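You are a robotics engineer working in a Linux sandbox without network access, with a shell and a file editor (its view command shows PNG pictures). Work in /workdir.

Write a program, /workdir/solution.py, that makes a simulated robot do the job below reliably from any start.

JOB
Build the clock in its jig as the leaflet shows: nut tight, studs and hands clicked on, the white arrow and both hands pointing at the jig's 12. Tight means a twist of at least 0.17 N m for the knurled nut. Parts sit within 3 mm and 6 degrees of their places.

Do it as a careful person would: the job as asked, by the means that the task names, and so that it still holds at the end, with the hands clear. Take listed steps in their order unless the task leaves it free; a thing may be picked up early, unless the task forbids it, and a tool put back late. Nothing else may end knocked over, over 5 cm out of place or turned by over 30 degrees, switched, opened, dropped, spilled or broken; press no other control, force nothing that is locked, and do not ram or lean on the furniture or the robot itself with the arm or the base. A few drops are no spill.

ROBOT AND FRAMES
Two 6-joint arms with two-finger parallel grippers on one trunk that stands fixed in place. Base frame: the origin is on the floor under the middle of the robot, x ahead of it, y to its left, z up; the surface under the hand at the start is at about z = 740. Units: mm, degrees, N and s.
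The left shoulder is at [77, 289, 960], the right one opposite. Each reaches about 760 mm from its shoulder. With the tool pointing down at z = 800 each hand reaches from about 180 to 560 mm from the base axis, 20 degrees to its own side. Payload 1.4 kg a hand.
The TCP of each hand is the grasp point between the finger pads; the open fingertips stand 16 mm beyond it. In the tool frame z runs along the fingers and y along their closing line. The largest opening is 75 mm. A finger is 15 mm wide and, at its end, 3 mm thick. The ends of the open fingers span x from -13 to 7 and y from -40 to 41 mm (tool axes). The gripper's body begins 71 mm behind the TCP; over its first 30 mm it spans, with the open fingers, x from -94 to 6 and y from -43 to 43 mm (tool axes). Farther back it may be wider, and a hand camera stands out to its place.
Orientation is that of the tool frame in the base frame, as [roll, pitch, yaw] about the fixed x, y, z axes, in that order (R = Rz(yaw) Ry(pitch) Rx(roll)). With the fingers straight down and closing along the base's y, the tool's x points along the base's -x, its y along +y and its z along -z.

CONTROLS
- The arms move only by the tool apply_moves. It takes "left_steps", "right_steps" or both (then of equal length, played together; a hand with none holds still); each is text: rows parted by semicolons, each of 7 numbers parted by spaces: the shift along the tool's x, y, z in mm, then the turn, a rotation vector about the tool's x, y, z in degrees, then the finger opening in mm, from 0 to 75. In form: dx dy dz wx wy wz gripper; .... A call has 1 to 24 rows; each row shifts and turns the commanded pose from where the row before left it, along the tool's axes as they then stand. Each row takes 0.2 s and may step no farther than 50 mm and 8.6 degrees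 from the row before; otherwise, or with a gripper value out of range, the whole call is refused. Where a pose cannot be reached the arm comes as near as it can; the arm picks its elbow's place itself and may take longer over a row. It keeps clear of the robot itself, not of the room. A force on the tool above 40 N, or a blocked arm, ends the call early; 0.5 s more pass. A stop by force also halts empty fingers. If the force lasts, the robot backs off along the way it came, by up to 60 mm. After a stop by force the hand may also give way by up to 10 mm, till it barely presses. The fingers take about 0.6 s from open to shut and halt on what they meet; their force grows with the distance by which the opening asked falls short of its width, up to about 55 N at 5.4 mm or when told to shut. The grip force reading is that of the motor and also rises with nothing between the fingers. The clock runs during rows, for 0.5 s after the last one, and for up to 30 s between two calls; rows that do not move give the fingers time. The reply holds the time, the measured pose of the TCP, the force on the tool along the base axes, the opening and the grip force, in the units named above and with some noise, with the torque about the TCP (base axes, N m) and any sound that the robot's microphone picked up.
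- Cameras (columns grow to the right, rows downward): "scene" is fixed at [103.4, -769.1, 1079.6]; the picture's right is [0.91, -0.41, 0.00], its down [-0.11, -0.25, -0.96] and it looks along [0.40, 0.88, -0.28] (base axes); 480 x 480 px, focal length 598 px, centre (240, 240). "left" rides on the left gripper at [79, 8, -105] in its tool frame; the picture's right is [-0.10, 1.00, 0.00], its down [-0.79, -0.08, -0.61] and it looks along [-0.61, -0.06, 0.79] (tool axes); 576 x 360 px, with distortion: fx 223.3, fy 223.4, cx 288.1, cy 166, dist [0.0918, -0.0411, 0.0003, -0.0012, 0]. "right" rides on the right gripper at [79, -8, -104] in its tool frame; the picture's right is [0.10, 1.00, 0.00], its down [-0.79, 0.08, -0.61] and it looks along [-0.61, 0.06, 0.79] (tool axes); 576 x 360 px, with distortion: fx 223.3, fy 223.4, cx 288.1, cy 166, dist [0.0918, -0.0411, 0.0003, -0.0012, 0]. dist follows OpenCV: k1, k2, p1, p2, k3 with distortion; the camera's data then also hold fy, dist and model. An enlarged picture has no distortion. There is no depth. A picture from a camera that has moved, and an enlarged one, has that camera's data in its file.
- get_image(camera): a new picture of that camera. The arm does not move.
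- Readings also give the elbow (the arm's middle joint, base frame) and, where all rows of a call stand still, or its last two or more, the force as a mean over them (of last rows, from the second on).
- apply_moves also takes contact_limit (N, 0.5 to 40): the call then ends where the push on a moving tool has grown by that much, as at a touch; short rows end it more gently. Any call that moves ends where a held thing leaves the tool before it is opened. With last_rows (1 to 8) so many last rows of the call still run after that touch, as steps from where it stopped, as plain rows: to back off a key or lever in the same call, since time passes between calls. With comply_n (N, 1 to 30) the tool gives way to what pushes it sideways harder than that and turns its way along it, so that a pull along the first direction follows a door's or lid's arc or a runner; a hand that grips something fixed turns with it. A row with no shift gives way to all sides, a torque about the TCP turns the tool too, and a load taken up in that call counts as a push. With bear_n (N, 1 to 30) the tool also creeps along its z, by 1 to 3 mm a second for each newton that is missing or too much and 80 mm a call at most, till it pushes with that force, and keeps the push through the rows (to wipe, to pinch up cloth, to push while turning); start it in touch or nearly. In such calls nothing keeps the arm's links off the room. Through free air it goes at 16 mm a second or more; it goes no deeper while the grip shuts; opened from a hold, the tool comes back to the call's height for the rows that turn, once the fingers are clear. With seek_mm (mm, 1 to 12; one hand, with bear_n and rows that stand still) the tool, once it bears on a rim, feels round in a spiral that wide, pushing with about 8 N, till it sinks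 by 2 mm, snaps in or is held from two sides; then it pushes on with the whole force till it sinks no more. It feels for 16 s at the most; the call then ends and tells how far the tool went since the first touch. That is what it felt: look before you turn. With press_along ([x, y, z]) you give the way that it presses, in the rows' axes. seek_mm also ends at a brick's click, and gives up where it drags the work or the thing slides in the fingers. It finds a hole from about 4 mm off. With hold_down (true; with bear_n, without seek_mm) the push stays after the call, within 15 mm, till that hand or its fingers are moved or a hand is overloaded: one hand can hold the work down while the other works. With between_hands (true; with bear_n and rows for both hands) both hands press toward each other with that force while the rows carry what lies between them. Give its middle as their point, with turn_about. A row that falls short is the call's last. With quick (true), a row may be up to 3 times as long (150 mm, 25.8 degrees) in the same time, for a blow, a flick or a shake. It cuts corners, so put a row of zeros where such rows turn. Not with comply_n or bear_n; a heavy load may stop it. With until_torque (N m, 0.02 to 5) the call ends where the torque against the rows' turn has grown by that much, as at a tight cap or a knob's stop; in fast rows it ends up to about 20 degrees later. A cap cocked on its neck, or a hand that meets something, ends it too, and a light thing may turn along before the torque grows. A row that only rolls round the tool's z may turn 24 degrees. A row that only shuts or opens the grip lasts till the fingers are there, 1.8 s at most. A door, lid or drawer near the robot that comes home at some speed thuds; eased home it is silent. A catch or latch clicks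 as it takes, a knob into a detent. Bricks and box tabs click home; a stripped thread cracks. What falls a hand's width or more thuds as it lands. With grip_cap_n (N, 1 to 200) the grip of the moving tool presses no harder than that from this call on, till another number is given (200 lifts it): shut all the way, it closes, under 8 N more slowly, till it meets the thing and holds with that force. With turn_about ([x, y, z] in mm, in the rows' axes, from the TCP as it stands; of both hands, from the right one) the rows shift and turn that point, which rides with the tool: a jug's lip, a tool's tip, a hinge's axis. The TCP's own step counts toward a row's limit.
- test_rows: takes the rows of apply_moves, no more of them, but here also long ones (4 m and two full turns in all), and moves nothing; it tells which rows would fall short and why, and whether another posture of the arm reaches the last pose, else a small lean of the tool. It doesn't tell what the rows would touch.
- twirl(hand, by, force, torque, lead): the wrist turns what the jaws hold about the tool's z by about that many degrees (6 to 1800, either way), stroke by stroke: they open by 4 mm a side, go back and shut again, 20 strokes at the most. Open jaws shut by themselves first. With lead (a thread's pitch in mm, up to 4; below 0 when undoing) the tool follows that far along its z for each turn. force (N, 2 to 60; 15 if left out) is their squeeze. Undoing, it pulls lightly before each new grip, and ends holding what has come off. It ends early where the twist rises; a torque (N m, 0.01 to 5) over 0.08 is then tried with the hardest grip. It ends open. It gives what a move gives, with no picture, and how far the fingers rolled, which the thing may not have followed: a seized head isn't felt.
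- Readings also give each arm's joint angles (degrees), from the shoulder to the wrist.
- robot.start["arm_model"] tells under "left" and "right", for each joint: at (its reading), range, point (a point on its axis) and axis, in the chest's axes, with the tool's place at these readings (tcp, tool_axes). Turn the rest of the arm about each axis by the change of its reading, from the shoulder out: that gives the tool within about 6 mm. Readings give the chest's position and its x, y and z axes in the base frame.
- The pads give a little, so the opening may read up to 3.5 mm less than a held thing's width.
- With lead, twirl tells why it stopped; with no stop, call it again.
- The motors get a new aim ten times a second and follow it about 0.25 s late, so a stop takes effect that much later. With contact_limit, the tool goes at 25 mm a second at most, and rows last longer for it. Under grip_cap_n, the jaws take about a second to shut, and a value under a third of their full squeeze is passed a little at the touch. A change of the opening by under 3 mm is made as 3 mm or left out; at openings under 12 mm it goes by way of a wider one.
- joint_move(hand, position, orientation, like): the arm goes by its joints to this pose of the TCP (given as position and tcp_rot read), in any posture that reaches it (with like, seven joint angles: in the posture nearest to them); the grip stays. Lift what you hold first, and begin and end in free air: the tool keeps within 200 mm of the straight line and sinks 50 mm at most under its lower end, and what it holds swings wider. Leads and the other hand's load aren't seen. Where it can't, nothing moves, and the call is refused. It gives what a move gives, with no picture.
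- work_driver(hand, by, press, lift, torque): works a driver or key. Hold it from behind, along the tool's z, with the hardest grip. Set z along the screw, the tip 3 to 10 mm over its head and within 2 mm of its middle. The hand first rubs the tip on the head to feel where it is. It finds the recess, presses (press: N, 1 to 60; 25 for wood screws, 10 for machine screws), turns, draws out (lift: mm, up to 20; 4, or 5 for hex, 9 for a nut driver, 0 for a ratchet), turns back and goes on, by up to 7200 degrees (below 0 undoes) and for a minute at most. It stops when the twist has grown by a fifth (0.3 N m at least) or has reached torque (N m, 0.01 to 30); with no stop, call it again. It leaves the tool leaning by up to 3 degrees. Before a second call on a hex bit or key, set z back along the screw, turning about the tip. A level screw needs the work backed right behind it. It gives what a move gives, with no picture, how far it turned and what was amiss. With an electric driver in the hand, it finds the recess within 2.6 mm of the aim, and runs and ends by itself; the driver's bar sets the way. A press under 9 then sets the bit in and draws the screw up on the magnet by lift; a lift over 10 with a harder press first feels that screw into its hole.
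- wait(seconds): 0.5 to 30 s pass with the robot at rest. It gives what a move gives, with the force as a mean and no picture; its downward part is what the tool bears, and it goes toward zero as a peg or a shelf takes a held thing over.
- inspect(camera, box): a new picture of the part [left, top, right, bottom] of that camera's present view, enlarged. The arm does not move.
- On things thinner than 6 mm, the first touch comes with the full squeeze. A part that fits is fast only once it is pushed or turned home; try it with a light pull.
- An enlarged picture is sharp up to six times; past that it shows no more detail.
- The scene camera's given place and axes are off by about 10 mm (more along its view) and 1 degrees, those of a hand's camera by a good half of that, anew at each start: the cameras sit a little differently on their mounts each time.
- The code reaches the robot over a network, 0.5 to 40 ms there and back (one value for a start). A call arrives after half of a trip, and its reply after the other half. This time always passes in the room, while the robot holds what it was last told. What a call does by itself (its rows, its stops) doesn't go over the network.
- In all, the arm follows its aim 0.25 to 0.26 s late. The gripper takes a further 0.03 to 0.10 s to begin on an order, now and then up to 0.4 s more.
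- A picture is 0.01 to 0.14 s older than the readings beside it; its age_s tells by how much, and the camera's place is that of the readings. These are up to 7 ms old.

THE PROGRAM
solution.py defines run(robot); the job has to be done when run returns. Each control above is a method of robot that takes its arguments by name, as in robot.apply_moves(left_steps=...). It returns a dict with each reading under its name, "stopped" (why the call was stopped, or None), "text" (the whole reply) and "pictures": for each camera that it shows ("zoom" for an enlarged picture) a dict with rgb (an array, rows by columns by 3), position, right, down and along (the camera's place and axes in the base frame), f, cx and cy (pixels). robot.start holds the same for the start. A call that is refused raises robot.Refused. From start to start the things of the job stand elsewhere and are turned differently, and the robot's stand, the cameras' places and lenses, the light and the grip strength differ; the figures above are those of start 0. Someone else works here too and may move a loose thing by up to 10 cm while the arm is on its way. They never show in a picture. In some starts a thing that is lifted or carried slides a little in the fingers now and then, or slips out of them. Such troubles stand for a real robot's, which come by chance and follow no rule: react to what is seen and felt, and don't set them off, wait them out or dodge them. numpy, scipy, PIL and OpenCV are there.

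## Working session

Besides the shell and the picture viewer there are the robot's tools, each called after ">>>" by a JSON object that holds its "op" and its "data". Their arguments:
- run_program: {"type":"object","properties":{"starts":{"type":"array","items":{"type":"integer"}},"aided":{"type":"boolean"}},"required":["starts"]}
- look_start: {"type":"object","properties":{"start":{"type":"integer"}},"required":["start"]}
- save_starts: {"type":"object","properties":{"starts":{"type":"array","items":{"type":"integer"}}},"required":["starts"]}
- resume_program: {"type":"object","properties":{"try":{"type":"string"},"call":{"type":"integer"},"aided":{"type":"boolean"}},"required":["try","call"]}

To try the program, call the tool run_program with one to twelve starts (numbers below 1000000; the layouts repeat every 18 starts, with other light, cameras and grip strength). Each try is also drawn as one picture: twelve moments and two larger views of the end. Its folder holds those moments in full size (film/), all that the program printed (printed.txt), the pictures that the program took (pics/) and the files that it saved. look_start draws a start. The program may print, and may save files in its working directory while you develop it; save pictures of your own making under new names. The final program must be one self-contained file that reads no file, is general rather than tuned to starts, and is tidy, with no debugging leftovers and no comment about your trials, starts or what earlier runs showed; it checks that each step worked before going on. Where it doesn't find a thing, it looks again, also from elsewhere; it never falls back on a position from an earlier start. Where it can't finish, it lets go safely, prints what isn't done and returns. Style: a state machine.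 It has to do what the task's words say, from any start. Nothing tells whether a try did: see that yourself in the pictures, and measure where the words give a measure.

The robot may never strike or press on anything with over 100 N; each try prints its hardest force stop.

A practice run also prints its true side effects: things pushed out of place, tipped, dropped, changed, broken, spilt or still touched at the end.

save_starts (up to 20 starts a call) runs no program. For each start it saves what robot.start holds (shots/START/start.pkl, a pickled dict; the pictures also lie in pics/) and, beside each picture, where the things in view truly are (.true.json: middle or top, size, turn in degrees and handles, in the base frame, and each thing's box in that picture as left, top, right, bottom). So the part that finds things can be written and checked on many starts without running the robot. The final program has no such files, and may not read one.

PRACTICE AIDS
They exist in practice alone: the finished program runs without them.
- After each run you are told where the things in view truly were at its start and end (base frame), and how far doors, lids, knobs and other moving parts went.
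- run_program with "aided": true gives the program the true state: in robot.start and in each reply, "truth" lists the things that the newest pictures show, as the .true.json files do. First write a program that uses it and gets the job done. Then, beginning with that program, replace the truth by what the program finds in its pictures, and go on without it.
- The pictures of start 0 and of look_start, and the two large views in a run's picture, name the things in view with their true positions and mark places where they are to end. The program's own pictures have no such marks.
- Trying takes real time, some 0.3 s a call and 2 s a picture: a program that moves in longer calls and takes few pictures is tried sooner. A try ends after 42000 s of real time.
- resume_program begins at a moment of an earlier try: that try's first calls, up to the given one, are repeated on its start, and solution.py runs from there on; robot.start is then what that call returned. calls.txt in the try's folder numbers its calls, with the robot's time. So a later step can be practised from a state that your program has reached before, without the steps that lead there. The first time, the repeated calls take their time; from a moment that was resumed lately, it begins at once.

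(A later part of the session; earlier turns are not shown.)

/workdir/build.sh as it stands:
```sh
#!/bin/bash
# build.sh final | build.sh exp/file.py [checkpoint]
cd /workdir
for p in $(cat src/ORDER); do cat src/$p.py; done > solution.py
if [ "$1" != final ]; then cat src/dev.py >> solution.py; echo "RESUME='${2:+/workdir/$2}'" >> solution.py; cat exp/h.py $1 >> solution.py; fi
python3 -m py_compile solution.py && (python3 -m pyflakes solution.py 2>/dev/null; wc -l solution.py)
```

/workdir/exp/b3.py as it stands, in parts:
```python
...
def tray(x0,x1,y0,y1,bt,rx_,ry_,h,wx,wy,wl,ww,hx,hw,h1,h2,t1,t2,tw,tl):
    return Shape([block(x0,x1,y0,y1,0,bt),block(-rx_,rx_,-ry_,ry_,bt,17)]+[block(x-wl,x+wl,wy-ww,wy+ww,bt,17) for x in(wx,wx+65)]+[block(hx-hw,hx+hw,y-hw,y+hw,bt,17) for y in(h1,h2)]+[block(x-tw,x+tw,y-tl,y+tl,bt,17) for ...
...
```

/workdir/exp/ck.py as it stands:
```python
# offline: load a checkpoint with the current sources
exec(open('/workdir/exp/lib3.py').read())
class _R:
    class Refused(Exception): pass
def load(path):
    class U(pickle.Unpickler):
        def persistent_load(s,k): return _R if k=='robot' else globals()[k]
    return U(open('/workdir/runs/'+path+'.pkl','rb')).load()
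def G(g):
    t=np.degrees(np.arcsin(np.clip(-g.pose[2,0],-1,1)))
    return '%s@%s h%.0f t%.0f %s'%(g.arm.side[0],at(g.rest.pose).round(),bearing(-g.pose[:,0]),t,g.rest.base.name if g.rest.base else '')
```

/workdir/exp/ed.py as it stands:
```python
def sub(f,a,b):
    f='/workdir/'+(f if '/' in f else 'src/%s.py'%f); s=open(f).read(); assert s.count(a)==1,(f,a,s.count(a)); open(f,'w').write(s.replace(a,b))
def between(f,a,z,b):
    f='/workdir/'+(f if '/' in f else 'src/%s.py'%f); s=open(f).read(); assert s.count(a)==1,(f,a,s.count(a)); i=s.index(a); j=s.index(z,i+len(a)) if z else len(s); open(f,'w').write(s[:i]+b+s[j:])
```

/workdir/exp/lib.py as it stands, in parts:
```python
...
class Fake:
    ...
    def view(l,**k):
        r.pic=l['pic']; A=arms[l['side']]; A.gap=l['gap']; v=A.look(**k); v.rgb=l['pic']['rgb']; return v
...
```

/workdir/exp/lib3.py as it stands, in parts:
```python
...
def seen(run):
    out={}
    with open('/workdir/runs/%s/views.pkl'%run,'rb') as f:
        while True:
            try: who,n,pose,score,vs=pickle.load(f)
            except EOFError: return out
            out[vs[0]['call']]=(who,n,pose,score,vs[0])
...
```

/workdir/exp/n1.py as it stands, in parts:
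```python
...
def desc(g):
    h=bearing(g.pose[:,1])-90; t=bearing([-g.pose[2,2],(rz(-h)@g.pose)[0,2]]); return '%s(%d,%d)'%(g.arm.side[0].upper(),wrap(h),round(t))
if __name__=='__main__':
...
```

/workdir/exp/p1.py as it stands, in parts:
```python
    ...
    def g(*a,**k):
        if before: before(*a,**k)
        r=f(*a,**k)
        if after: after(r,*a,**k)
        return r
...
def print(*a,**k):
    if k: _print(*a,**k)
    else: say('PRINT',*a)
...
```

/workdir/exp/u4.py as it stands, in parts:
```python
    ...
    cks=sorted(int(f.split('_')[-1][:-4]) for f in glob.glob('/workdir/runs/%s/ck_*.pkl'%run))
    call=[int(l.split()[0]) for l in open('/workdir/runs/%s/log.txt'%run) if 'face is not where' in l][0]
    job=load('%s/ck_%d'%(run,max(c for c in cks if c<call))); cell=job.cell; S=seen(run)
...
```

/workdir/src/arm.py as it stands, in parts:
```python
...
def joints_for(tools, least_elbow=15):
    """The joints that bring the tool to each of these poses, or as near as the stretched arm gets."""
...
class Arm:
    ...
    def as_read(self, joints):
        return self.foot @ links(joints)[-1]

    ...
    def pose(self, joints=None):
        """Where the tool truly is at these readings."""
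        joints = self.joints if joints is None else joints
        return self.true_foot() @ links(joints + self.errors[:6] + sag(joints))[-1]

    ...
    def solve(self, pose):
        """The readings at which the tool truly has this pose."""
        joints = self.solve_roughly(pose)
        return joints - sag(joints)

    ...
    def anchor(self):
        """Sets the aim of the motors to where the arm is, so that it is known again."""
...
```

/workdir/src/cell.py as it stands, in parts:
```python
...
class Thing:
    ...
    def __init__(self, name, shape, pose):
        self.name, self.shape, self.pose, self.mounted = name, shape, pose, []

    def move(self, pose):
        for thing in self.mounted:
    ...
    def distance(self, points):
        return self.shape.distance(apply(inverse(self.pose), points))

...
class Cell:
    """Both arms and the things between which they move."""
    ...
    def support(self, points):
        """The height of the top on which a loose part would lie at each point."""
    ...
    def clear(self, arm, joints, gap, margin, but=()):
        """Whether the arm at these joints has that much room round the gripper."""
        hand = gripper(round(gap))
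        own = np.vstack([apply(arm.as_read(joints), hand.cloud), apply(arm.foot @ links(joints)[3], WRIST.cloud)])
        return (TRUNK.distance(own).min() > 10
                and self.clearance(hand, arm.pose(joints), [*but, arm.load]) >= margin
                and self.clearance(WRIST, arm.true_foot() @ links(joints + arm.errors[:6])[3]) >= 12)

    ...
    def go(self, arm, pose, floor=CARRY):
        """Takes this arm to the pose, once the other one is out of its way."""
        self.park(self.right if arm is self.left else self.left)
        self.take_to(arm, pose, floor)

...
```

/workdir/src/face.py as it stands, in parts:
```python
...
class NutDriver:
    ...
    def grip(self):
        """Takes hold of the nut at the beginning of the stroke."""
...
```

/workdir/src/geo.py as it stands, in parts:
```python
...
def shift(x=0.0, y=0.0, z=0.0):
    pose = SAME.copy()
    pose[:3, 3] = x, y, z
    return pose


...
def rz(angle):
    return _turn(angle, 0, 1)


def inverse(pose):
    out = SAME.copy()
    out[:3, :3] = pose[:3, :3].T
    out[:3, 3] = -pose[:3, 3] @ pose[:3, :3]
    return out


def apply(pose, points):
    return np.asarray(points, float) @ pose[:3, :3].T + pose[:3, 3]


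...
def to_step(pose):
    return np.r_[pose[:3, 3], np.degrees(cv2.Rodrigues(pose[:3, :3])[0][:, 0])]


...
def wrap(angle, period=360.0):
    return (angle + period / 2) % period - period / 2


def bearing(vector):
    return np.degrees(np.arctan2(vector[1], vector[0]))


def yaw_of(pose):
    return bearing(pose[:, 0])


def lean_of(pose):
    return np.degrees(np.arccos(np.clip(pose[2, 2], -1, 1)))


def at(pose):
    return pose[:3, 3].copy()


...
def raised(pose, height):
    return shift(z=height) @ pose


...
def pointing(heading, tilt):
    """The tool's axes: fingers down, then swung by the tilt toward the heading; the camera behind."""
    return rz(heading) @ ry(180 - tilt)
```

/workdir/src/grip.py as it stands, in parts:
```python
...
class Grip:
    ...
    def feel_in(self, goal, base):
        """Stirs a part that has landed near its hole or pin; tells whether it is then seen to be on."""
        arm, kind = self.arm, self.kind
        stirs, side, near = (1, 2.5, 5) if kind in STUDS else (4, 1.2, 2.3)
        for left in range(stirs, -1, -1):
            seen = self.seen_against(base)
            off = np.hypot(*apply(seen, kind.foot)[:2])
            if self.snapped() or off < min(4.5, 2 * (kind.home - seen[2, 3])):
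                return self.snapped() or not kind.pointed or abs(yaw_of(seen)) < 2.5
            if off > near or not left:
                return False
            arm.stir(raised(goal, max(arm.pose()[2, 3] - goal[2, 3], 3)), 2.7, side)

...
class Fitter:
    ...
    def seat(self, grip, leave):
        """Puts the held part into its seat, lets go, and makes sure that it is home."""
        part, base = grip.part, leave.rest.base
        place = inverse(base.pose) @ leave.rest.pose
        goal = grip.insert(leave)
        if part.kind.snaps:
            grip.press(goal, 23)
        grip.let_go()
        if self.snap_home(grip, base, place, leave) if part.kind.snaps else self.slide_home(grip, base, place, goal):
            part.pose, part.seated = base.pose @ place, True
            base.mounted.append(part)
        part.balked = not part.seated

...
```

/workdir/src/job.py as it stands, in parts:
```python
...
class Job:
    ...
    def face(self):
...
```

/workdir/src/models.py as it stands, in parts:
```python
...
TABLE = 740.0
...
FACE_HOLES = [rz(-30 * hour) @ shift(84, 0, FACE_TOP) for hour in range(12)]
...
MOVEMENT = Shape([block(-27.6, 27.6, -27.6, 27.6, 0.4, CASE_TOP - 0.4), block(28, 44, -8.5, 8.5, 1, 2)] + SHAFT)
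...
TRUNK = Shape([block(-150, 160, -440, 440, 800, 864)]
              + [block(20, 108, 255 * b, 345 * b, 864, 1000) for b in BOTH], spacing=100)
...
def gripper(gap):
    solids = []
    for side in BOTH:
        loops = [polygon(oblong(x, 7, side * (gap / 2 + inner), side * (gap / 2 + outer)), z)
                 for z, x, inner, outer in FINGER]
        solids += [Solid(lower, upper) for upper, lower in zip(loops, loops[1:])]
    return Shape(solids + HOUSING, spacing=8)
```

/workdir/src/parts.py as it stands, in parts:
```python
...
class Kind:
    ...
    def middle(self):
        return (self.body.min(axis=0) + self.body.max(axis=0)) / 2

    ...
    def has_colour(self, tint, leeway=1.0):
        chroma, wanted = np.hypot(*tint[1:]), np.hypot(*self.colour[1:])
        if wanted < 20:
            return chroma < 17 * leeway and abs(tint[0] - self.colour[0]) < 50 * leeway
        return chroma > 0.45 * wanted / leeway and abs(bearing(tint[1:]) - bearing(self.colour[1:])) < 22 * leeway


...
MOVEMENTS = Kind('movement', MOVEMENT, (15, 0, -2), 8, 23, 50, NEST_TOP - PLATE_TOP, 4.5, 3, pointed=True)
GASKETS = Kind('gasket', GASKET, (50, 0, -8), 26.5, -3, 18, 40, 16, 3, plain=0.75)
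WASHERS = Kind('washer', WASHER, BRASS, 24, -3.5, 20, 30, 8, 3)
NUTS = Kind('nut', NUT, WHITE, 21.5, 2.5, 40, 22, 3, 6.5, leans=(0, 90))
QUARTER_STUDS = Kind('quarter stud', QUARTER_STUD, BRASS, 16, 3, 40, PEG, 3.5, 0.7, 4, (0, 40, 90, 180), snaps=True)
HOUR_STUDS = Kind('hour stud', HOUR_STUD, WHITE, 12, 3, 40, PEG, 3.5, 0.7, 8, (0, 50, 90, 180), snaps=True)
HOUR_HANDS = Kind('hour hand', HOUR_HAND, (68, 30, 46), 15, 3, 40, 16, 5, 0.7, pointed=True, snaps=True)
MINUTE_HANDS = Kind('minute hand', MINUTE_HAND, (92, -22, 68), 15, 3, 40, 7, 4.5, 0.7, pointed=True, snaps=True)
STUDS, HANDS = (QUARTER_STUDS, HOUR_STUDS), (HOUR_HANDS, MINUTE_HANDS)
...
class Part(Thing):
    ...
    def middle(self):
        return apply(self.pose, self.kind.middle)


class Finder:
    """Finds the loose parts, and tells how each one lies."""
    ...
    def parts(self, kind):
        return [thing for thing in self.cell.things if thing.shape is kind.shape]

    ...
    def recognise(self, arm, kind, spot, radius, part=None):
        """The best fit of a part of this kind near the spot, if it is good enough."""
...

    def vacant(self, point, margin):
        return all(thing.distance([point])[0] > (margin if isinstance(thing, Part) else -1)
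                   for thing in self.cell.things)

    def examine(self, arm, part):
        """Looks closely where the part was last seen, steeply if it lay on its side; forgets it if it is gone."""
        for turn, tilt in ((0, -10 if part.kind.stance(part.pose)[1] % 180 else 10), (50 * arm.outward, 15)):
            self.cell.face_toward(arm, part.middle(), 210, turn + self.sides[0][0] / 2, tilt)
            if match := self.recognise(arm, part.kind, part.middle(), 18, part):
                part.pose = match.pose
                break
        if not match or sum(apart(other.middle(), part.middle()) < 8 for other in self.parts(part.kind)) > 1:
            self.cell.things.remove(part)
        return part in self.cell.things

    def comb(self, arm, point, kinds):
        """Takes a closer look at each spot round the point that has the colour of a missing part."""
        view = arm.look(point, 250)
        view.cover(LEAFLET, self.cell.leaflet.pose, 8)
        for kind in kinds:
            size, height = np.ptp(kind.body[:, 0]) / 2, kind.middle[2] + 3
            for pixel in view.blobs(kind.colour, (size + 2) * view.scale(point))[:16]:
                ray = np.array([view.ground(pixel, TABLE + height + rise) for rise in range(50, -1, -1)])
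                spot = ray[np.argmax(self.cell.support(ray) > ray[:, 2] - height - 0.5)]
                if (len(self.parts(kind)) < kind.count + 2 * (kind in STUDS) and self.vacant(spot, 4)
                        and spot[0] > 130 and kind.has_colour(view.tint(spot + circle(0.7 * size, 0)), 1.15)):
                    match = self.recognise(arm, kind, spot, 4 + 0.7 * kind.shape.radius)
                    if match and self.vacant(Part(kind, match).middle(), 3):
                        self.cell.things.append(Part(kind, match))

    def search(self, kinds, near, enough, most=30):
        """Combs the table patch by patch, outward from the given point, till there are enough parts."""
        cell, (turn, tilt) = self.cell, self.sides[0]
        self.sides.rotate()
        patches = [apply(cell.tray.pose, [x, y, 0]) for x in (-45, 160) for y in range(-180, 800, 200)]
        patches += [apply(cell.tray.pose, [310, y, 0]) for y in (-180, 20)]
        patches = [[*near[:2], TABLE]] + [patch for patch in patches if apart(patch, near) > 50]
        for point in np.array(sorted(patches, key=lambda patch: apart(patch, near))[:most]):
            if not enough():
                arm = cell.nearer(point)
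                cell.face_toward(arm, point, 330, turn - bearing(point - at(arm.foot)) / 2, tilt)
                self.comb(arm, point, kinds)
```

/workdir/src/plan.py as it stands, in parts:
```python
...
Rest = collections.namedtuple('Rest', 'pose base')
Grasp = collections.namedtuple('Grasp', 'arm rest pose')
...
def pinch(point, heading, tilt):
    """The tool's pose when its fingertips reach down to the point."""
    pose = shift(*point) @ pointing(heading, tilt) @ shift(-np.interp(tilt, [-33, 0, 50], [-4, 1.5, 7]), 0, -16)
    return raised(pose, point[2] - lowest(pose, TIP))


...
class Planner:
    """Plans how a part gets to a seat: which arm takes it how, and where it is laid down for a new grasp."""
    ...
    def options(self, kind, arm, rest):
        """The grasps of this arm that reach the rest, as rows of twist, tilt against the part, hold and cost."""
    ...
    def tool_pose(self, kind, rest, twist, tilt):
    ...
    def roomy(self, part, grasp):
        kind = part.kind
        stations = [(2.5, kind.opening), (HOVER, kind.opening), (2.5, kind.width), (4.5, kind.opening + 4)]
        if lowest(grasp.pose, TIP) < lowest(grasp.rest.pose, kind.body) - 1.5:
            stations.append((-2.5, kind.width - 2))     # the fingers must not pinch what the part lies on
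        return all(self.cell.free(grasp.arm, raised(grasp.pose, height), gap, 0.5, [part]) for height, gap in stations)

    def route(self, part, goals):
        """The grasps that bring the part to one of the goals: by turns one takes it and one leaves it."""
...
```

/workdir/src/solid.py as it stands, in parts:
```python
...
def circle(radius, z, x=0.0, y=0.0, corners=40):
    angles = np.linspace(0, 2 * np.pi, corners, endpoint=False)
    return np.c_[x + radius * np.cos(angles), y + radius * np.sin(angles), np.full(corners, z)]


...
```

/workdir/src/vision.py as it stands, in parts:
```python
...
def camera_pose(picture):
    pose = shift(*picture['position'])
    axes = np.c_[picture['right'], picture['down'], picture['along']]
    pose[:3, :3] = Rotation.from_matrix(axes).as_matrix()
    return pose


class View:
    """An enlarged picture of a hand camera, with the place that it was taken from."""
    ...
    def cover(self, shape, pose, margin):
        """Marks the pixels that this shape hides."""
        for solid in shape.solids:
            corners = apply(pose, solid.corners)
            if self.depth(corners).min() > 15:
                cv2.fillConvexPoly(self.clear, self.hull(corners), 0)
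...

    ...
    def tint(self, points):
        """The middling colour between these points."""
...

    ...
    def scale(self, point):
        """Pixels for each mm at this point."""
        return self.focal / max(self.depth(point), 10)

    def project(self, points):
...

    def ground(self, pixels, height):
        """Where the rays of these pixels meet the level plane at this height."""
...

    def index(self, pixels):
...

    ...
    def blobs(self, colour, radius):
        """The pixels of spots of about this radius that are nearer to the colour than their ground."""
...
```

View /workdir/view/a.png

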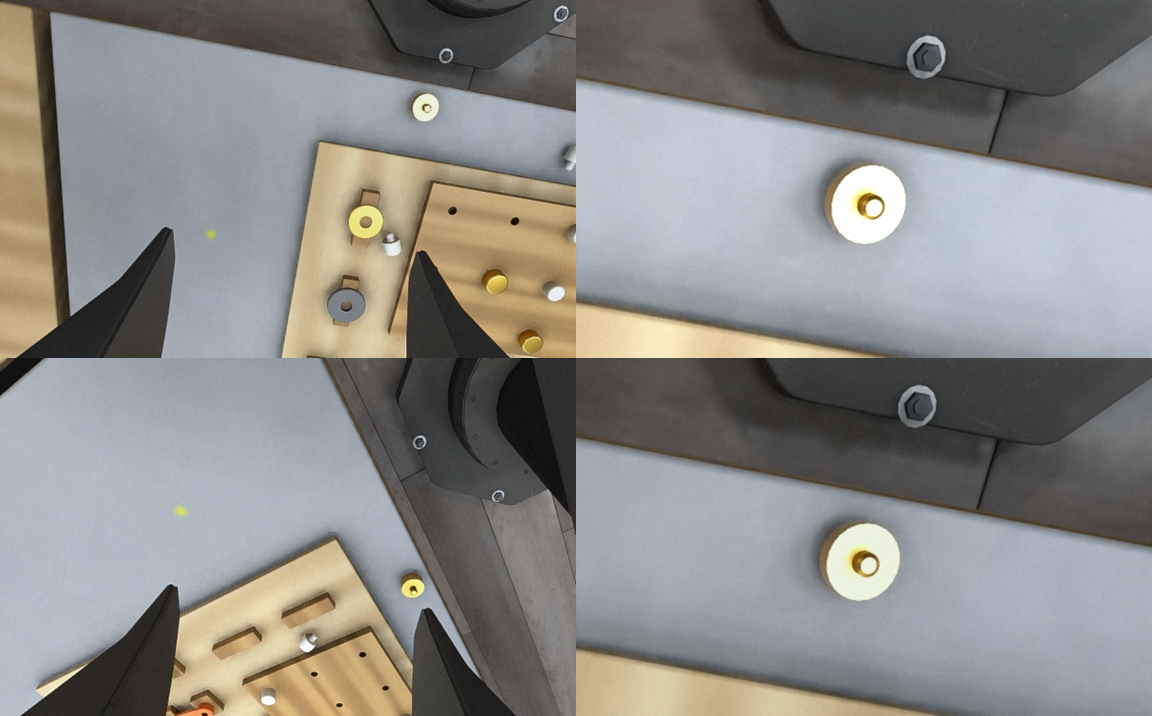

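```bash
cd /workdir && cat >> exp/ck.py <<'E'
def picture(run,n):
    import json
    d=json.load(open('/workdir/runs/%s/pics/%03d_zoom.json'%(run,n))); d['rgb']=cv2.imread('/workdir/runs/%s/pics/%03d_zoom.png'%(run,n))[:,:,::-1].copy(); return d
def view_of(arm,run,n,gap=75):
    d=picture(run,n); arm.joints=joints_for(inverse(arm.foot)@camera_pose(d)@inverse(arm.mount)); v=View(arm,d); v.rgb=d['rgb']; v.call=n
    v.cover(gripper(gap),v.tool,2+v.focal/300); return v
E
python3 - <<'E'
exec(open('/workdir/exp/ck.py').read())
j=load('057_start12/ck_978'); c=j.cell; v=view_of(c.right,'057_start12',1084); kind=QUARTER_STUDS
point=apply(c.tray.pose,[-45,-180,0]); size,height=8,8
print(v.project(np.array([256,-192,750.])),v.scale(point),v.scale(np.array([256,-192,750.])))
for pixel in v.blobs(kind.colour,10*v.scale(point))[:20]:
    ray = np.array([v.ground(pixel, TABLE + height + rise) for rise in range(50, -1, -1)])
    spot = ray[np.argmax(c.support(ray) > ray[:, 2] - height - 0.5)]; t=v.tint(spot + circle(0.7 * size, 0))
    print(pixel.round(),spot.round(),j.fitter.finder.vacant(spot,4),t.round(),kind.has_colour(t,1.15))
for t in c.things:
    if isinstance(t,Part) and not t.seated: print(t.name,at(t.pose).round(),round(lean_of(t.pose)),round(t.score,2))
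E
```

```text
[413.03 230.24] 1.4675214126059772 1.3862099125924345
[412. 229.] [ 256. -192.  748.] False [89. -8. 49.] True
[368. 285.] [ 303. -174.  765.] True [71.  4. 30.] True
[397. 327.] [ 302. -121.  765.] True [72.  5. 31.] True
[312. 256.] [ 325. -220.  765.] True [70.  6. 31.] True
[307. 307.] [ 355. -177.  764.] True [71.  5. 31.] True
[260. 327.] [ 399. -177.  764.] True [70.  5. 32.] True
[246. 287.] [ 383. -219.  765.] True [75.  5. 33.] True
[290. 219.] [ 324. -250.  757.] True [80.  1. 24.] True
[351. 234.] [ 294. -217.  757.] True [76.  1. 21.] True
[216. 258.] [ 389. -248.  757.] True [81.  1. 24.] True
[197. 270.] [ 409. -247.  757.] True [80.  1. 24.] True
[180. 153.] [ 361. -323.  748.] True [77. -7. 10.] False
[180. 334.] [ 468. -200.  757.] True [81.  0. 22.] True
[331. 190.] [ 289. -254.  755.] True [76.  1. 23.] True
[478.  57.] [ 178. -281.  748.] True [28. -0. -0.] False
[405. 153.] [ 237. -249.  748.] True [40.  1.  4.] False
hour hand [ 462. -172.  757.] 0 0.83
minute hand [ 462. -225.  757.] 0 0.92
hour stud [ 403. -160.  757.] 0 0.68
hour stud [ 435. -120.  755.] 90 0.7
hour stud [406.  28. 746.] 90 0.64
hour stud [361. -71. 757.] 0 0.77
hour stud [ 344. -194.  754.] 90 0.63
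hour stud [ 256. -194.  750.] 180 0.49
hour stud [316. -71. 757.] 0 0.81
hour stud [273. -87. 746.] 90 0.73
hour stud [374.   4. 755.] 90 0.73
```

```bash
cd /workdir && cat > /tmp/e1.py <<'E'
exec(open('/workdir/exp/ed.py').read())
P='src/parts.py'
between(P,"    def vacant(","    def examine(",'''    def rivals(self, point, margin):
        """The things that are thought to take up this point."""
        return [thing for thing in self.cell.things
                if thing.distance([point])[0] < (margin if isinstance(thing, Part) else -1)]

    def add(self, arm, kind, spot):
        """Notes a part that is made out near the spot, in place of what was made out there less well."""
        cell = self.cell
        match = self.recognise(arm, kind, spot, 4 + 0.7 * kind.shape.radius)
        if match and np.ptp(cell.support([spot, Part(kind, match).middle()])) > 2:
            match = max(match, self.recognise(arm, kind, Part(kind, match).middle(), 10) or match, key=kind.merit)
        if match:
            rivals = self.rivals(Part(kind, match).middle(), 3)
            if all(rival.score < match.score for rival in rivals):
                cell.things = [thing for thing in cell.things if thing not in rivals] + [Part(kind, match)]

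''')
between(P,"                if (len(self.parts(kind)) < kind.count + 2","    def search(",'''                if (len(self.parts(kind)) < kind.count + 2 * (kind in STUDS) and spot[0] > 130
                        and all(rival.score < 0.6 and rival.shape is not kind.shape for rival in self.rivals(spot, 4))
                        and kind.has_colour(view.tint(spot + circle(0.7 * size, 0)), 1.15)):
                    self.add(arm, kind, spot)

''')
sub('src/cell.py',"""        self.name, self.shape, self.pose, self.mounted = name, shape, pose, []
""","""        self.name, self.shape, self.pose, self.mounted = name, shape, pose, []
        self.score = 1.0        # how well it was made out
""")
sub('src/grip.py',"part.pose, part.seated = base.pose @ place, True","part.pose, part.seated, part.score = base.pose @ place, True, 1.0")
sub('src/cell.py',"return (TRUNK.distance(own).min() > 10\n","return (TRUNK.distance(own).min() > 10 and arm.outward * joints[0] > -72\n")
E
python3 /tmp/e1.py; ./build.sh exp/p1.py; cat exp/m7.py | cut -c1-250; ./lg.sh 057_start17 2290 2400 'reach|opening|see |held' | cut -c1-130 | head -70
```

```text
2366 solution.py
exec(open('/workdir/exp/lib2.py').read())
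def mkcell(places):
    c=Cell.__new__(Cell); c.things=[]; places=dict(places,stand=level(places['face'],TABLE)@rz(-yaw_of(places['face'])))
    for n,p in places.items(): t=Thing(n,LANDMARKS[n].shape,p); setattr(c,n,t); c.things.append(t)
    return c
if __name__=='__main__':
  rows=[]; ALL={}; LOG=[]
  for s in map(int,sys.argv[1:]):
    places,T,out,res=data(s); c=mkcell(places); F=Finder(c); t0=time.time(); n=[0]; ims=[]
    rec=F.recognise; last=[]
    look=c.look
    def lk(*a): v=look(*a); last[:]=[v]; return v
    c.look=lk
    def r2(arm,kind,spot,*a):
        n[0]+=1; m=rec(arm,kind,spot,*a)
        if m and F.vacant(Part(kind,m).middle(),3):
            v=last[0]; p=apply(m.pose,kind.shape.middle); h=int(v.scale(p)*kind.shape.radius*1.3); im=cv2.getRectSubPix(draw(v,[(kind.shape,m.pose)]),(2*h,2*h),tuple(map(float,v.project(p))))
            im=cv2.resize(im,(88,88),interpolation=cv2.INTER_AREA); cv2.putText(im,'%d %d %d'%(m.score*100,m.weakest*100,lean_of(m.pose)),(2,12),0,.42,(0,0,255),1); ims.append((KINDS.index(kind),im))
        return m
    F.recognise=r2; cr=F.credible
    def c2(v,k,m,sn):
        r=cr(v,k,m,sn); LOG.append((s,k.name,r,round(m.score,2),round(m.weakest,2),round(m.seen,2),at(m.pose).round(),round(lean_of(m.pose)),v.tint(apply(m.pose,k.body)).round())); return r
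    F.credible=c2
    for p,ds in out:
        pan=Pan(ds); pl=pan.look; pan.look=lambda q,w: unpack(ds[1]) if w==250 else pl(q,w)
        F.comb(pan,p,KINDS)
    P=[t for t in c.things if isinstance(t,Part)]; ALL[s]=(places,[(KINDS.index(p.kind),p.pose,p.score) for p in P])
    print(s,[len(F.parts(k)) for k in KINDS],'zooms',n,'%.0fs'%(time.time()-t0),end=' ')
    for t in T:
        if 'jig' in t['name'] or 'face' in t['name']: continue
        q=[p for p in P if p.name in t['name'] and apart(p.middle(),t['p'])<14]
        if not q: print('MISS',t['name'],t['p'].round(),end=' ')
        elif abs(lean_of(q[0].pose)-(t.get('tilt') or 0))>8: print('LEAN',t['name'],t.get('tilt'),round(lean_of(q[0].pose)),end=' ')
        elif 'movement' in t['name']: print('yaw',round(wrap(yaw_of(q[0].pose)-t['yaw']-90)),end=' ')
    print()
    ims=[i for k,i in sorted(ims,key=lambda x:x[0])]; rows.append(np.hstack((ims+[np.zeros((88,88,3),np.uint8)]*21)[:21]))
  cv2.imwrite('view/a%s.png'%sys.argv[1],np.vstack(rows)); pickle.dump(ALL,open("exp/found%s.pkl"%sys.argv[1],"wb"))
  for l in LOG:
    if not l[2] and l[3]>.45 and l[4]>.22 and l[5]>.8 or (l[2] and 'hand' in l[1] and l[0]%3==0): print(*l)
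0 == checkpoint STATE SURVEY real 0 cpu 1
2290 plan hour hand [357.5 60.6 741.1] y0 l0 l@[358. 61. 741.] h-90 t10 > l@[553. 196. 801.] h-89 t10 face
2296 recognise hour hand True 0.85/0.80/1.00 [357.9 59. 741.] y-0 l0.1
2296 plan hour hand [357.9 59. 741.] y-0 l0 l@[358. 59. 741.] h-90 t10 > l@[553. 196. 801.] h-89 t10 face
2296 LEG hour hand l0 l@[358. 59. 741.] h-90 t10 > l@[553. 196. 801.] h-89 t10 face
2313 play [-0.3 -0.8 0.]
2316 LOWER 3.7 l [0.6 0.3 14.7] F [1.9 0. 2.] gap 13.3
2318 SEEN [0.2 -0.4 14.1] y0.3
2319 stir l [-0.3 -0.9 -6.2] F [0. -0.1 -0.7] gap 13.3
2321 SEEN [1. -2.9 5.2] y-0.2
2321 FELT hour hand False
2326 play [-0.3 -0.8 0.]
2328 LOWER 3.5 l [-0.9 0.8 14.5] F [-6.3 0.9 1.6] gap 13.3
2330 SEEN [-0.6 0.2 14.7] y0.1
2331 stir l [-0.1 -1.7 -4.2] F [-0.6 0.3 0.3] gap 13.3
2333 SEEN [1.3 -2.8 8.] y-0.2
2333 FELT hour hand False
2338 play [-0.5 -0.7 0.]
2341 LOWER 3.4 l [-0.3 -1.2 14.4] F [-4.1 1.1 0.5] gap 13.3
2343 SEEN [-0.5 -2.3 14.2] y0.1
2343 FELT hour hand False
2348 play [-0.4 -0.7 0.]
2351 LOWER 3.9 l [0.8 0.9 14.9] F [0.5 -0.7 2.3] gap 13.3
2353 SEEN [-0.1 -0.6 14.2] y0.2
2354 stir l [0.3 -1.2 -7.7] F [0.4 0.5 0.] gap 13.3
2356 SEEN [1.2 -2.5 4.7] y-0.1
2356 FELT hour hand False
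2361 play [-0.4 -0.7 0.]
2364 LOWER 3.7 l [-0.3 0.7 14.7] F [-0.6 -0.3 3.8] gap 13.3
2366 SEEN [-0.6 -0.4 14.3] y0.1
2367 stir l [0.5 -1.2 -10.7] F [-0.2 0.9 0.6] gap 13.3
2369 SEEN [2.3 -3. 1.1] y-0.5
2369 FELT hour hand True
2370 >> apply_moves heard: snap
2370 settle press [0 0 -7] l [1.8 -0.3 -2.4] F [1.5 -0.3 5.4] gap 13.3
2376 MISFIT hour hand [-0.23 -0.85 0.15 -0.32 0.02 0.86]
2376 == checkpoint STATE MINUTE_HAND real 4519 cpu 166
2376 == checkpoint install minute hand real 4519 cpu 166
2376 plan minute hand [516. -214.1 756.9] y1 l0 r@[516. -214. 757.] h111 t10 > r@[348. 60. 740.] h110 t10 > l@[348. 60. 740.] h-90
2381 recognise minute hand True 0.89/0.87/1.00 [513. -211.9 756.8] y0 l0.1
2381 plan minute hand [513. -211.9 756.8] y0 l0 r@[513. -212. 757.] h110 t10 > r@[348. 60. 740.] h110 t10 > l@[348. 60. 740.] h-90
2381 LEG minute hand l0 r@[513. -212. 757.] h110 t10 > r@[348. 60. 740.] h110 t10 
2397 LOWER 2.3 r [0.1 -0.3 0.3] F [-0.8 -2.1 1.7] gap 14.0
2400 plan minute hand [347.7 59.8 741.2] y0 l0 l@[348. 60. 741.] h-90 t15 > l@[552. 197. 810.] h-89 t15 face
```

```bash
cd /workdir && cat > /tmp/e1.py <<'E'
exec(open('/workdir/exp/ed.py').read())
sub('src/grip.py',"stirs, side, near = (1, 2.5, 5) if kind in STUDS else (4, 1.2, 2.3)","stirs, side = (1, 2.5) if kind in STUDS else (4, 1.2)")
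sub('src/grip.py',"if off > near or not left:","if off > (5 if kind in STUDS or seen[2, 3] < kind.entry - 6 else 2.3) or not left:")
E
python3 /tmp/e1.py; cat > exp/v3.py <<'E'
exec(open('/workdir/exp/ck.py').read())
import re
def desc(g):
    h=bearing(g.pose[:,1])-90; t=bearing([-g.pose[2,2],(rz(-h)@g.pose)[0,2]]); return '%s(%d,%d)'%(g.arm.side[0].upper(),wrap(h),round(t))
only=sys.argv[1].split(',')
for run in sys.argv[2:]:
    n=[l.split()[0] for l in open('runs/%s/log.txt'%run) if 'STATE MOVEMENT' in l][0]
    j=load(run+'/ck_'+n); c=j.cell; P_=Planner(c); jig=c.jig.pose; print(run,'tray',at(c.tray.pose).round(),round(yaw_of(c.tray.pose)))
    holes={QUARTER_STUDS:[0,3,6,9],HOUR_STUDS:[1,2,4,5,7,8,10,11]}
    for k,z in ((MOVEMENTS,22),(GASKETS,38),(WASHERS,48),(NUTS,50),(QUARTER_STUDS,0),(HOUR_STUDS,0),(HOUR_HANDS,61),(MINUTE_HANDS,70)):
        if k is WASHERS: c.face.pose=raised(jig,42)
        for p in Finder(c).parts(k)[:k.count]:
            goals=[Rest(raised(jig,z),c.jig)] if z else [Rest(c.face.pose@FACE_HOLES[h],c.face) for h in holes[k]]; t0=time.time()
            if only!=['all'] and k.name.split()[0] not in only: p.pose=goals[0].pose; continue
            R=P_.route(p,goals)
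            if not R: print('   !!',k.name,at(p.pose).round(),round(lean_of(p.pose)),'%.1fs'%(time.time()-t0)); continue
            print('   %-12s %s %3d %.1fs'%(k.name,at(p.pose).round(),lean_of(p.pose),time.time()-t0),' '.join(desc(a)+'>'+desc(b)+(b.rest.base.name if b.rest.base else 'flat') for a,b in zip(R[::2],R[1::2])))
            p.pose=R[-1].rest.pose
            if not z: holes[k].pop([g is R[-1].rest for g in goals].index(True))
E
python3 exp/v3.py all 057_start13; python3 exp/v3.py gasket,washer 057_start{9,10,11,12,14,15,16,17}
```

```text
057_start13 tray [ 269. -141.  740.] 0
   movement     [416.  -5. 740.]   8 0.3s L(-18,14)>L(-44,10)jig
   gasket       [ 306. -263.  757.]   0 0.2s R(9,10)>R(40,10)flat L(-50,10)>L(-14,10)jig
   washer       [ 241. -263.  757.]   0 0.3s R(20,-5)>R(40,-5)flat L(-50,10)>L(-14,10)jig
   nut          [ 430. -146.  748.]   0 0.2s L(-48,25)>L(-14,25)jig
   quarter stud [ 337. -114.  754.]   0 0.4s L(-58,10)>L(-4,10)face
   quarter stud [ 268. -163.  757.]   0 0.3s L(-59,10)>L(-24,10)face
   !! quarter stud [177. -77. 745.] 0 0.7s
   hour stud    [ 361. -165.  755.]  90 0.4s R(-15,10)>R(120,10)flat L(-60,50)>L(55,-40)face
   hour stud    [320.  -2. 746.]  90 0.4s R(66,40)>R(99,-40)tray L(-60,10)>L(-24,10)face
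   hour stud    [ 268. -207.  757.]   0 0.3s R(70,15)>R(55,15)face
   hour stud    [ 313. -207.  757.]   0 0.3s R(40,20)>R(55,20)face
   hour stud    [ 225. -119.  757.]   0 0.3s L(-80,10)>L(-4,10)face
   hour stud    [ 269. -119.  757.]   0 0.3s L(-60,10)>L(-4,10)face
   hour stud    [238.  63. 745.]  90 0.5s R(4,-10)>R(120,-10)flat L(-60,50)>L(85,-40)face
   hour hand    [ 373. -217.  757.]   0 0.3s R(119,10)>R(0,10)flat L(19,10)>L(45,10)jig
   minute hand  [ 371. -272.  757.]   0 0.3s R(109,10)>R(-10,10)flat L(19,10)>L(45,10)jig
057_start9 tray [421. -42. 740.] -1
   gasket       [ 459. -164.  757.]   0 0.3s R(10,10)>R(50,10)flat L(-30,10)>L(-4,10)jig
   washer       [ 394. -165.  757.]   0 0.2s R(19,10)>R(50,10)flat L(-30,10)>L(-4,10)jig
057_start10 tray [406. -86. 740.] 0
   gasket       [ 444. -209.  757.]   0 0.2s R(20,15)>R(40,15)flat L(-30,15)>L(-12,15)jig
   washer       [ 379. -208.  756.]   0 0.2s R(19,15)>R(40,15)flat L(-30,15)>L(-12,15)jig
057_start11 tray [ 265. -151.  740.] 2
   gasket       [ 305. -272.  757.]   0 0.2s R(0,10)>R(30,10)flat L(-50,10)>L(-19,10)jig
   washer       [ 240. -273.  757.]   0 0.4s R(9,-15)>R(-69,-15)jig
057_start12 tray [361. -93. 740.] -1
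   gasket       [ 397. -216.  757.]   0 0.2s R(10,10)>R(50,10)flat L(-40,10)>L(-9,10)jig
   washer       [ 332. -215.  757.]   0 0.2s R(20,10)>R(50,10)flat L(-40,10)>L(-9,10)jig
057_start14 tray [414.  10. 740.] -2
   gasket       [ 447. -113.  757.]   0 0.2s L(-29,20)>L(8,20)jig
   washer       [ 381. -111.  757.]   0 0.2s L(-20,15)>L(8,15)jig
057_start15 tray [319.  20. 740.] -2
   gasket       [ 352. -103.  757.]   0 0.2s L(-20,10)>L(10,10)jig
   washer       [ 287. -101.  757.]   0 0.3s L(-20,5)>L(0,5)jig
057_start16 tray [ 373. -185.  740.] 0
   gasket       [ 410. -307.  757.]   0 0.2s R(0,10)>R(30,10)flat L(-30,10)>L(-29,10)jig
   washer       [ 345. -308.  757.]   0 0.3s R(-9,10)>R(30,10)flat L(-90,10)>L(-29,10)jig
057_start17 tray [413. -85. 740.] 1
   gasket       [ 451. -206.  757.]   0 0.2s R(9,10)>R(50,10)flat L(-40,10)>L(-9,10)jig
   washer       [ 386. -207.  757.]   0 0.2s R(20,10)>R(50,10)flat L(-40,10)>L(30,10)jig
```

```bash
cd /workdir && python3 - <<'E'
exec(open('/workdir/exp/ck.py').read())
run='057_start13'
n=[l.split()[0] for l in open('runs/%s/log.txt'%run) if 'STATE MOVEMENT' in l][0]
j=load(run+'/ck_'+n); c=j.cell; P_=Planner(c)
for t in c.things: print(t.name,at(t.pose).round(),round(lean_of(t.pose)),end='; ')
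p=Finder(c).parts(QUARTER_STUDS)[2]
for pos in (at(p.pose).copy(),(170,-234,745)):
  p.pose=shift(*pos)
  for arm in c.arms:
    r=Rest(p.pose,None); O=P_.options(p.kind,arm,r); ok=[]; best=[]
    for tw,ti,h,cost in O:
        g=Grasp(arm,r,P_.tool_pose(p.kind,r,tw,ti)); q=arm.solve(raised(g.pose,2.5))
        d=TRUNK.distance(apply(arm.as_read(q),gripper(30).cloud)).min(); best.append((round(d,1),tw,ti,round(q[0])))
        if d>10 and P_.roomy(p,g): ok.append((tw,ti))
    print('\n',arm.side,len(O),ok[:20],sorted(best)[-5:], (at(arm.as_read(q))-at(arm.pose(q))).round(1) if len(O) else '')
E
```

```text
jig [425. 182. 740.] 0; face [361. 503. 779.] 0; leaflet [579.  99. 740.] 0; stand [360. 501. 740.] 0; tray [ 269. -141.  740.] 0; minute hand [ 371. -272.  757.] 0; nut [ 430. -146.  748.] 0; hour stud [ 361. -165.  755.] 90; movement [416.  -5. 740.] 9; hour hand [ 373. -217.  757.] 0; quarter stud [ 337. -114.  754.] 0; hour stud [320.  -2. 746.] 90; gasket [ 306. -263.  757.] 0; washer [ 241. -263.  757.] 0; quarter stud [ 268. -163.  757.] 0; hour stud [ 268. -207.  757.] 0; hour stud [ 313. -207.  757.] 0; hour stud [ 225. -119.  757.] 0; hour stud [ 269. -119.  757.] 0; quarter stud [177. -77. 745.] 0; hour stud [238.  63. 745.] 90; 
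 left 422 [] [(np.float64(14.2), np.float64(10.0), np.float64(-30.0), -57), (np.float64(15.7), np.float64(10.0), np.float64(-35.0), -56), (np.float64(15.9), np.float64(0.0), np.float64(-35.0), -57), (np.float64(16.8), np.float64(10.0), np.float64(-40.0), -54), (np.float64(17.4), np.float64(0.0), np.float64(-40.0), -56)] [-7.9 -1.5  6. ]

 right 439 [] [(np.float64(16.6), np.float64(350.0), np.float64(-40.0), 36), (np.float64(17.0), np.float64(0.0), np.float64(-35.0), 41), (np.float64(17.9), np.float64(10.0), np.float64(-35.0), 44), (np.float64(18.5), np.float64(10.0), np.float64(-40.0), 43), (np.float64(19.8), np.float64(0.0), np.float64(-40.0), 40)] [ 1.7 -2.9  0.7]

 left 159 [] [(np.float64(-4.3), np.float64(30.0), np.float64(-25.0), -67), (np.float64(-2.2), np.float64(40.0), np.float64(-40.0), -64), (np.float64(-1.5), np.float64(30.0), np.float64(-30.0), -66), (np.float64(1.4), np.float64(30.0), np.float64(-35.0), -65), (np.float64(3.5), np.float64(30.0), np.float64(-40.0), -64)] [-9.1 -3.1 10.8]

 right 281 [] [(np.float64(12.4), np.float64(20.0), np.float64(-40.0), 25), (np.float64(12.7), np.float64(0.0), np.float64(-35.0), 15), (np.float64(12.7), np.float64(350.0), np.float64(-40.0), 9), (np.float64(13.9), np.float64(0.0), np.float64(-40.0), 14), (np.float64(14.6), np.float64(10.0), np.float64(-40.0), 19)] [-4.5  2.  -0.8]
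```

>>> {"op": "look_start", "data": {"start": 13}}

```text
t: 0.0
left_position: [268.5, 48.8, 966.1]
left_tcp_rot: [-179.0, 0.2, 179.7]
left_wrist_force: [0.5, 0.9, 0.1]
left_wrist_torque: [-0.03, -0.02, 0.03]
left_finger_gap: 74.9
left_gripper_force: 0.0
left_joint angles: [44.6, 17.8, 0.0, 87.1, 74.3, 89.4, 44.3]
left_elbow: [131.9, 229.1, 1211.1]
right_position: [352.9, -224.5, 965.3]
right_tcp_rot: [179.5, 0.2, -179.9]
right_wrist_force: [0.0, 0.1, -0.6]
right_wrist_torque: [-0.01, 0.02, 0.02]
right_finger_gap: 74.9
right_gripper_force: 0.0
right_joint angles: [12.4, 15.8, 0.0, 89.8, 74.1, 89.5, 12.3]
right_elbow: [150.2, -280.0, 1214.0]
chest position: [0.1, -0.1, 960.1]
chest axes: [[1.0, 0.0, 0.0], [0.0, 1.0, 0.0], [0.0, 0.0, 1.0]]
pictures: runs/059_start13/pics/000_scene.png, runs/059_start13/pics/000_right.png, runs/059_start13/pics/000_left.png
```

View /workdir/runs/059_start13/pics/000_right.png

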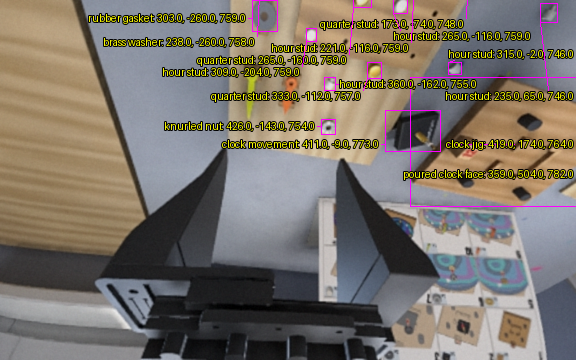

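View /workdir/runs/059_start13/pics/000_scene.png

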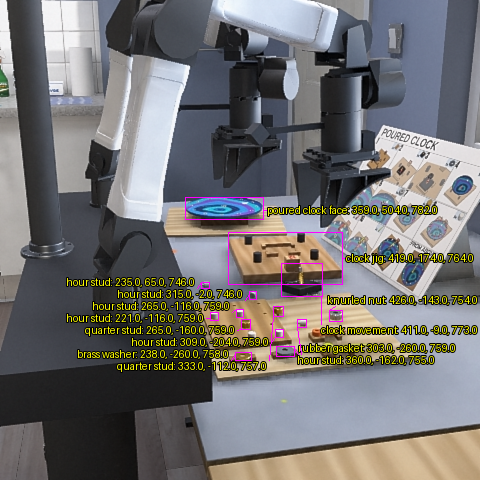

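```bash
cd /workdir; ls -d runs/056*; tail -45 runs/056*/solution.py | cut -c1-200; cat runs/056*/log.txt | cut -c1-160 | head -30
```

```text
runs/056_start8
    im=v.rgb[:,:,::-1].copy(); im[cv2.Canny(v.clear*255,1,2)>0]=(0,160,0)
    for (sh,T),col in zip(items,itertools.cycle([(255,0,255),(0,0,255),(0,255,0)])):
        im[v.index(v.project(v.outline(sh,T)[0]))]=col
    cv2.putText(im,'%d %s'%(v.call,text),(4,350),0,.55,(0,0,255),1); os.makedirs('o',exist_ok=True)
    cv2.imwrite('o/%04d%s.jpg'%(v.call,name),im,[cv2.IMWRITE_JPEG_QUALITY,93,cv2.IMWRITE_JPEG_SAMPLING_FACTOR,cv2.IMWRITE_JPEG_SAMPLING_FACTOR_444])
_fit,_best=fit,best_of; _of={}
def fit(view,shape,*a,**k):
    m=_fit(view,shape,*a,**k); views=[view]
    if len(_of)>300: _of.pop(next(iter(_of)))
    _of[id(m.pose)]=(views,shape,m); return m
def best_of(ms):
    m=_best(list(ms))
    if id(m.pose) in _of:
        views,shape,_=_of[id(m.pose)]; n=_names().get(id(shape),'?'); who=sys._getframe(1).f_code.co_name
        if who=='locate': who=sys._getframe(2).f_code.co_name
        say('   see',who,n,'%.2f/%.2f'%(m.score,m.seen),at(m.pose).round(1),'yaw %.1f lean %.1f'%(yaw_of(m.pose),lean_of(m.pose)))
        with open('views.pkl','ab') as f: pickle.dump((who,n,m.pose,m.score,[pack(v) for v in views]),f)
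        if Dev.overlays: overlay(views[-1],[(shape,m.pose)],'%s %s %.2f'%(who,n,m.score),n)
    _of.clear(); return m

def pack(v): return dict(call=v.call,eye=v.eye,tool=v.tool,focal=v.focal,centre=v.centre,side=v.arm.side,joints=v.joints,gap=v.arm.gap,clear=cv2.imencode('.png',v.clear)[1],rgb=cv2.imencode('.jpg',v.r
RESUME=''
def run(robot):
    cell=Cell(robot); arm=cell.left; out=[]
    rng=np.random.default_rng(0)
    arm.anchor(); arm.opening=30
    arm.travel(arm.way(shift(380,100,900)@pointing(0,0),CARRY,0))
    here=arm.as_read(arm.aim)
    def test(poses,gap):
        rows=[];a=here
        for p in poses:
            rows.append(' '.join('%.3f'%v for v in (*to_step(inverse(a)@p),gap))); a=p
        return robot.test_rows(left_steps='; '.join(rows))['text']
    n=0
    while n<260:
        y=rng.uniform(-100,420); z=rng.choice([750,775,800,830,865,900]); h=rng.uniform(-140,110); t=rng.uniform(-40,55); gap=rng.choice([12,30,75])
        ps=[shift(x,y,z)@pointing(h,t) for x in range(380,100,-5)]
        js=[joints_for(inverse(arm.foot)@p) for p in ps]
        ok=[i for i,j in enumerate(js) if room(j)>0]
        if len(ok)<12 or PLATFORM.distance(apply(ps[ok[0]],gripper(75).cloud)).min()<50: continue
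        n+=1
        txt=test([ps[ok[0]],ps[ok[-1]]],gap)
        out.append((ps[ok[0]],ps[ok[-1]],gap,txt))
        if n<4: print(txt)
    pickle.dump(out,open('probe.pkl','wb'))cat: 'runs/056*/log.txt': No such file or directory
```

```bash
cd /workdir && cat > exp/v4.py <<'E'
def run(robot):
    import re
    cell=Cell(robot); arm=cell.right
    arm.anchor(); arm.opening=30
    cell.go(arm,shift(330,-200,880)@pointing(0,0))
    here=arm.as_read(arm.aim)
    def test(poses):
        rows=[];a=here
        for p in poses:
            rows.append(' '.join('%.3f'%v for v in (*to_step(inverse(a)@p),30))); a=p
        return robot.test_rows(right_steps='; '.join(rows))['text']
    for y,z,h,t in [(-232,748,0,t) for t in (0,-5,-10,-15,-20,-25,-30,-40)]+[(-232,742,0,t) for t in (-5,-10,-15,-20,-30)]+[(-232,736,0,-20),(-232,783,0,-20),(-232,783,0,0),(-232,810,0,-20)]+[(-74,748,h,-20) for h in (0,15,30,45,60,-15,-30)]:
        lo,hi=125,245
        while hi-lo>1:
            x=(lo+hi)/2; txt=test([pinch((300,y,z),h,t),pinch((x,y,z),h,t)])
            if 'short' in txt and 'row 2' in txt: lo=x; why=txt
            else: hi=x
        p=pinch((hi,y,z),h,t); pts=apply(p,gripper(30).cloud); d=TRUNK.distance(pts)
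        print(y,z,h,t,'x',round(hi),'model',d.min().round(1),gripper(30).cloud[d.argmin()].round(),pts[d.argmin()].round(),'body' in why)
E
./build.sh exp/v4.py
```

```text
2317 solution.py
```

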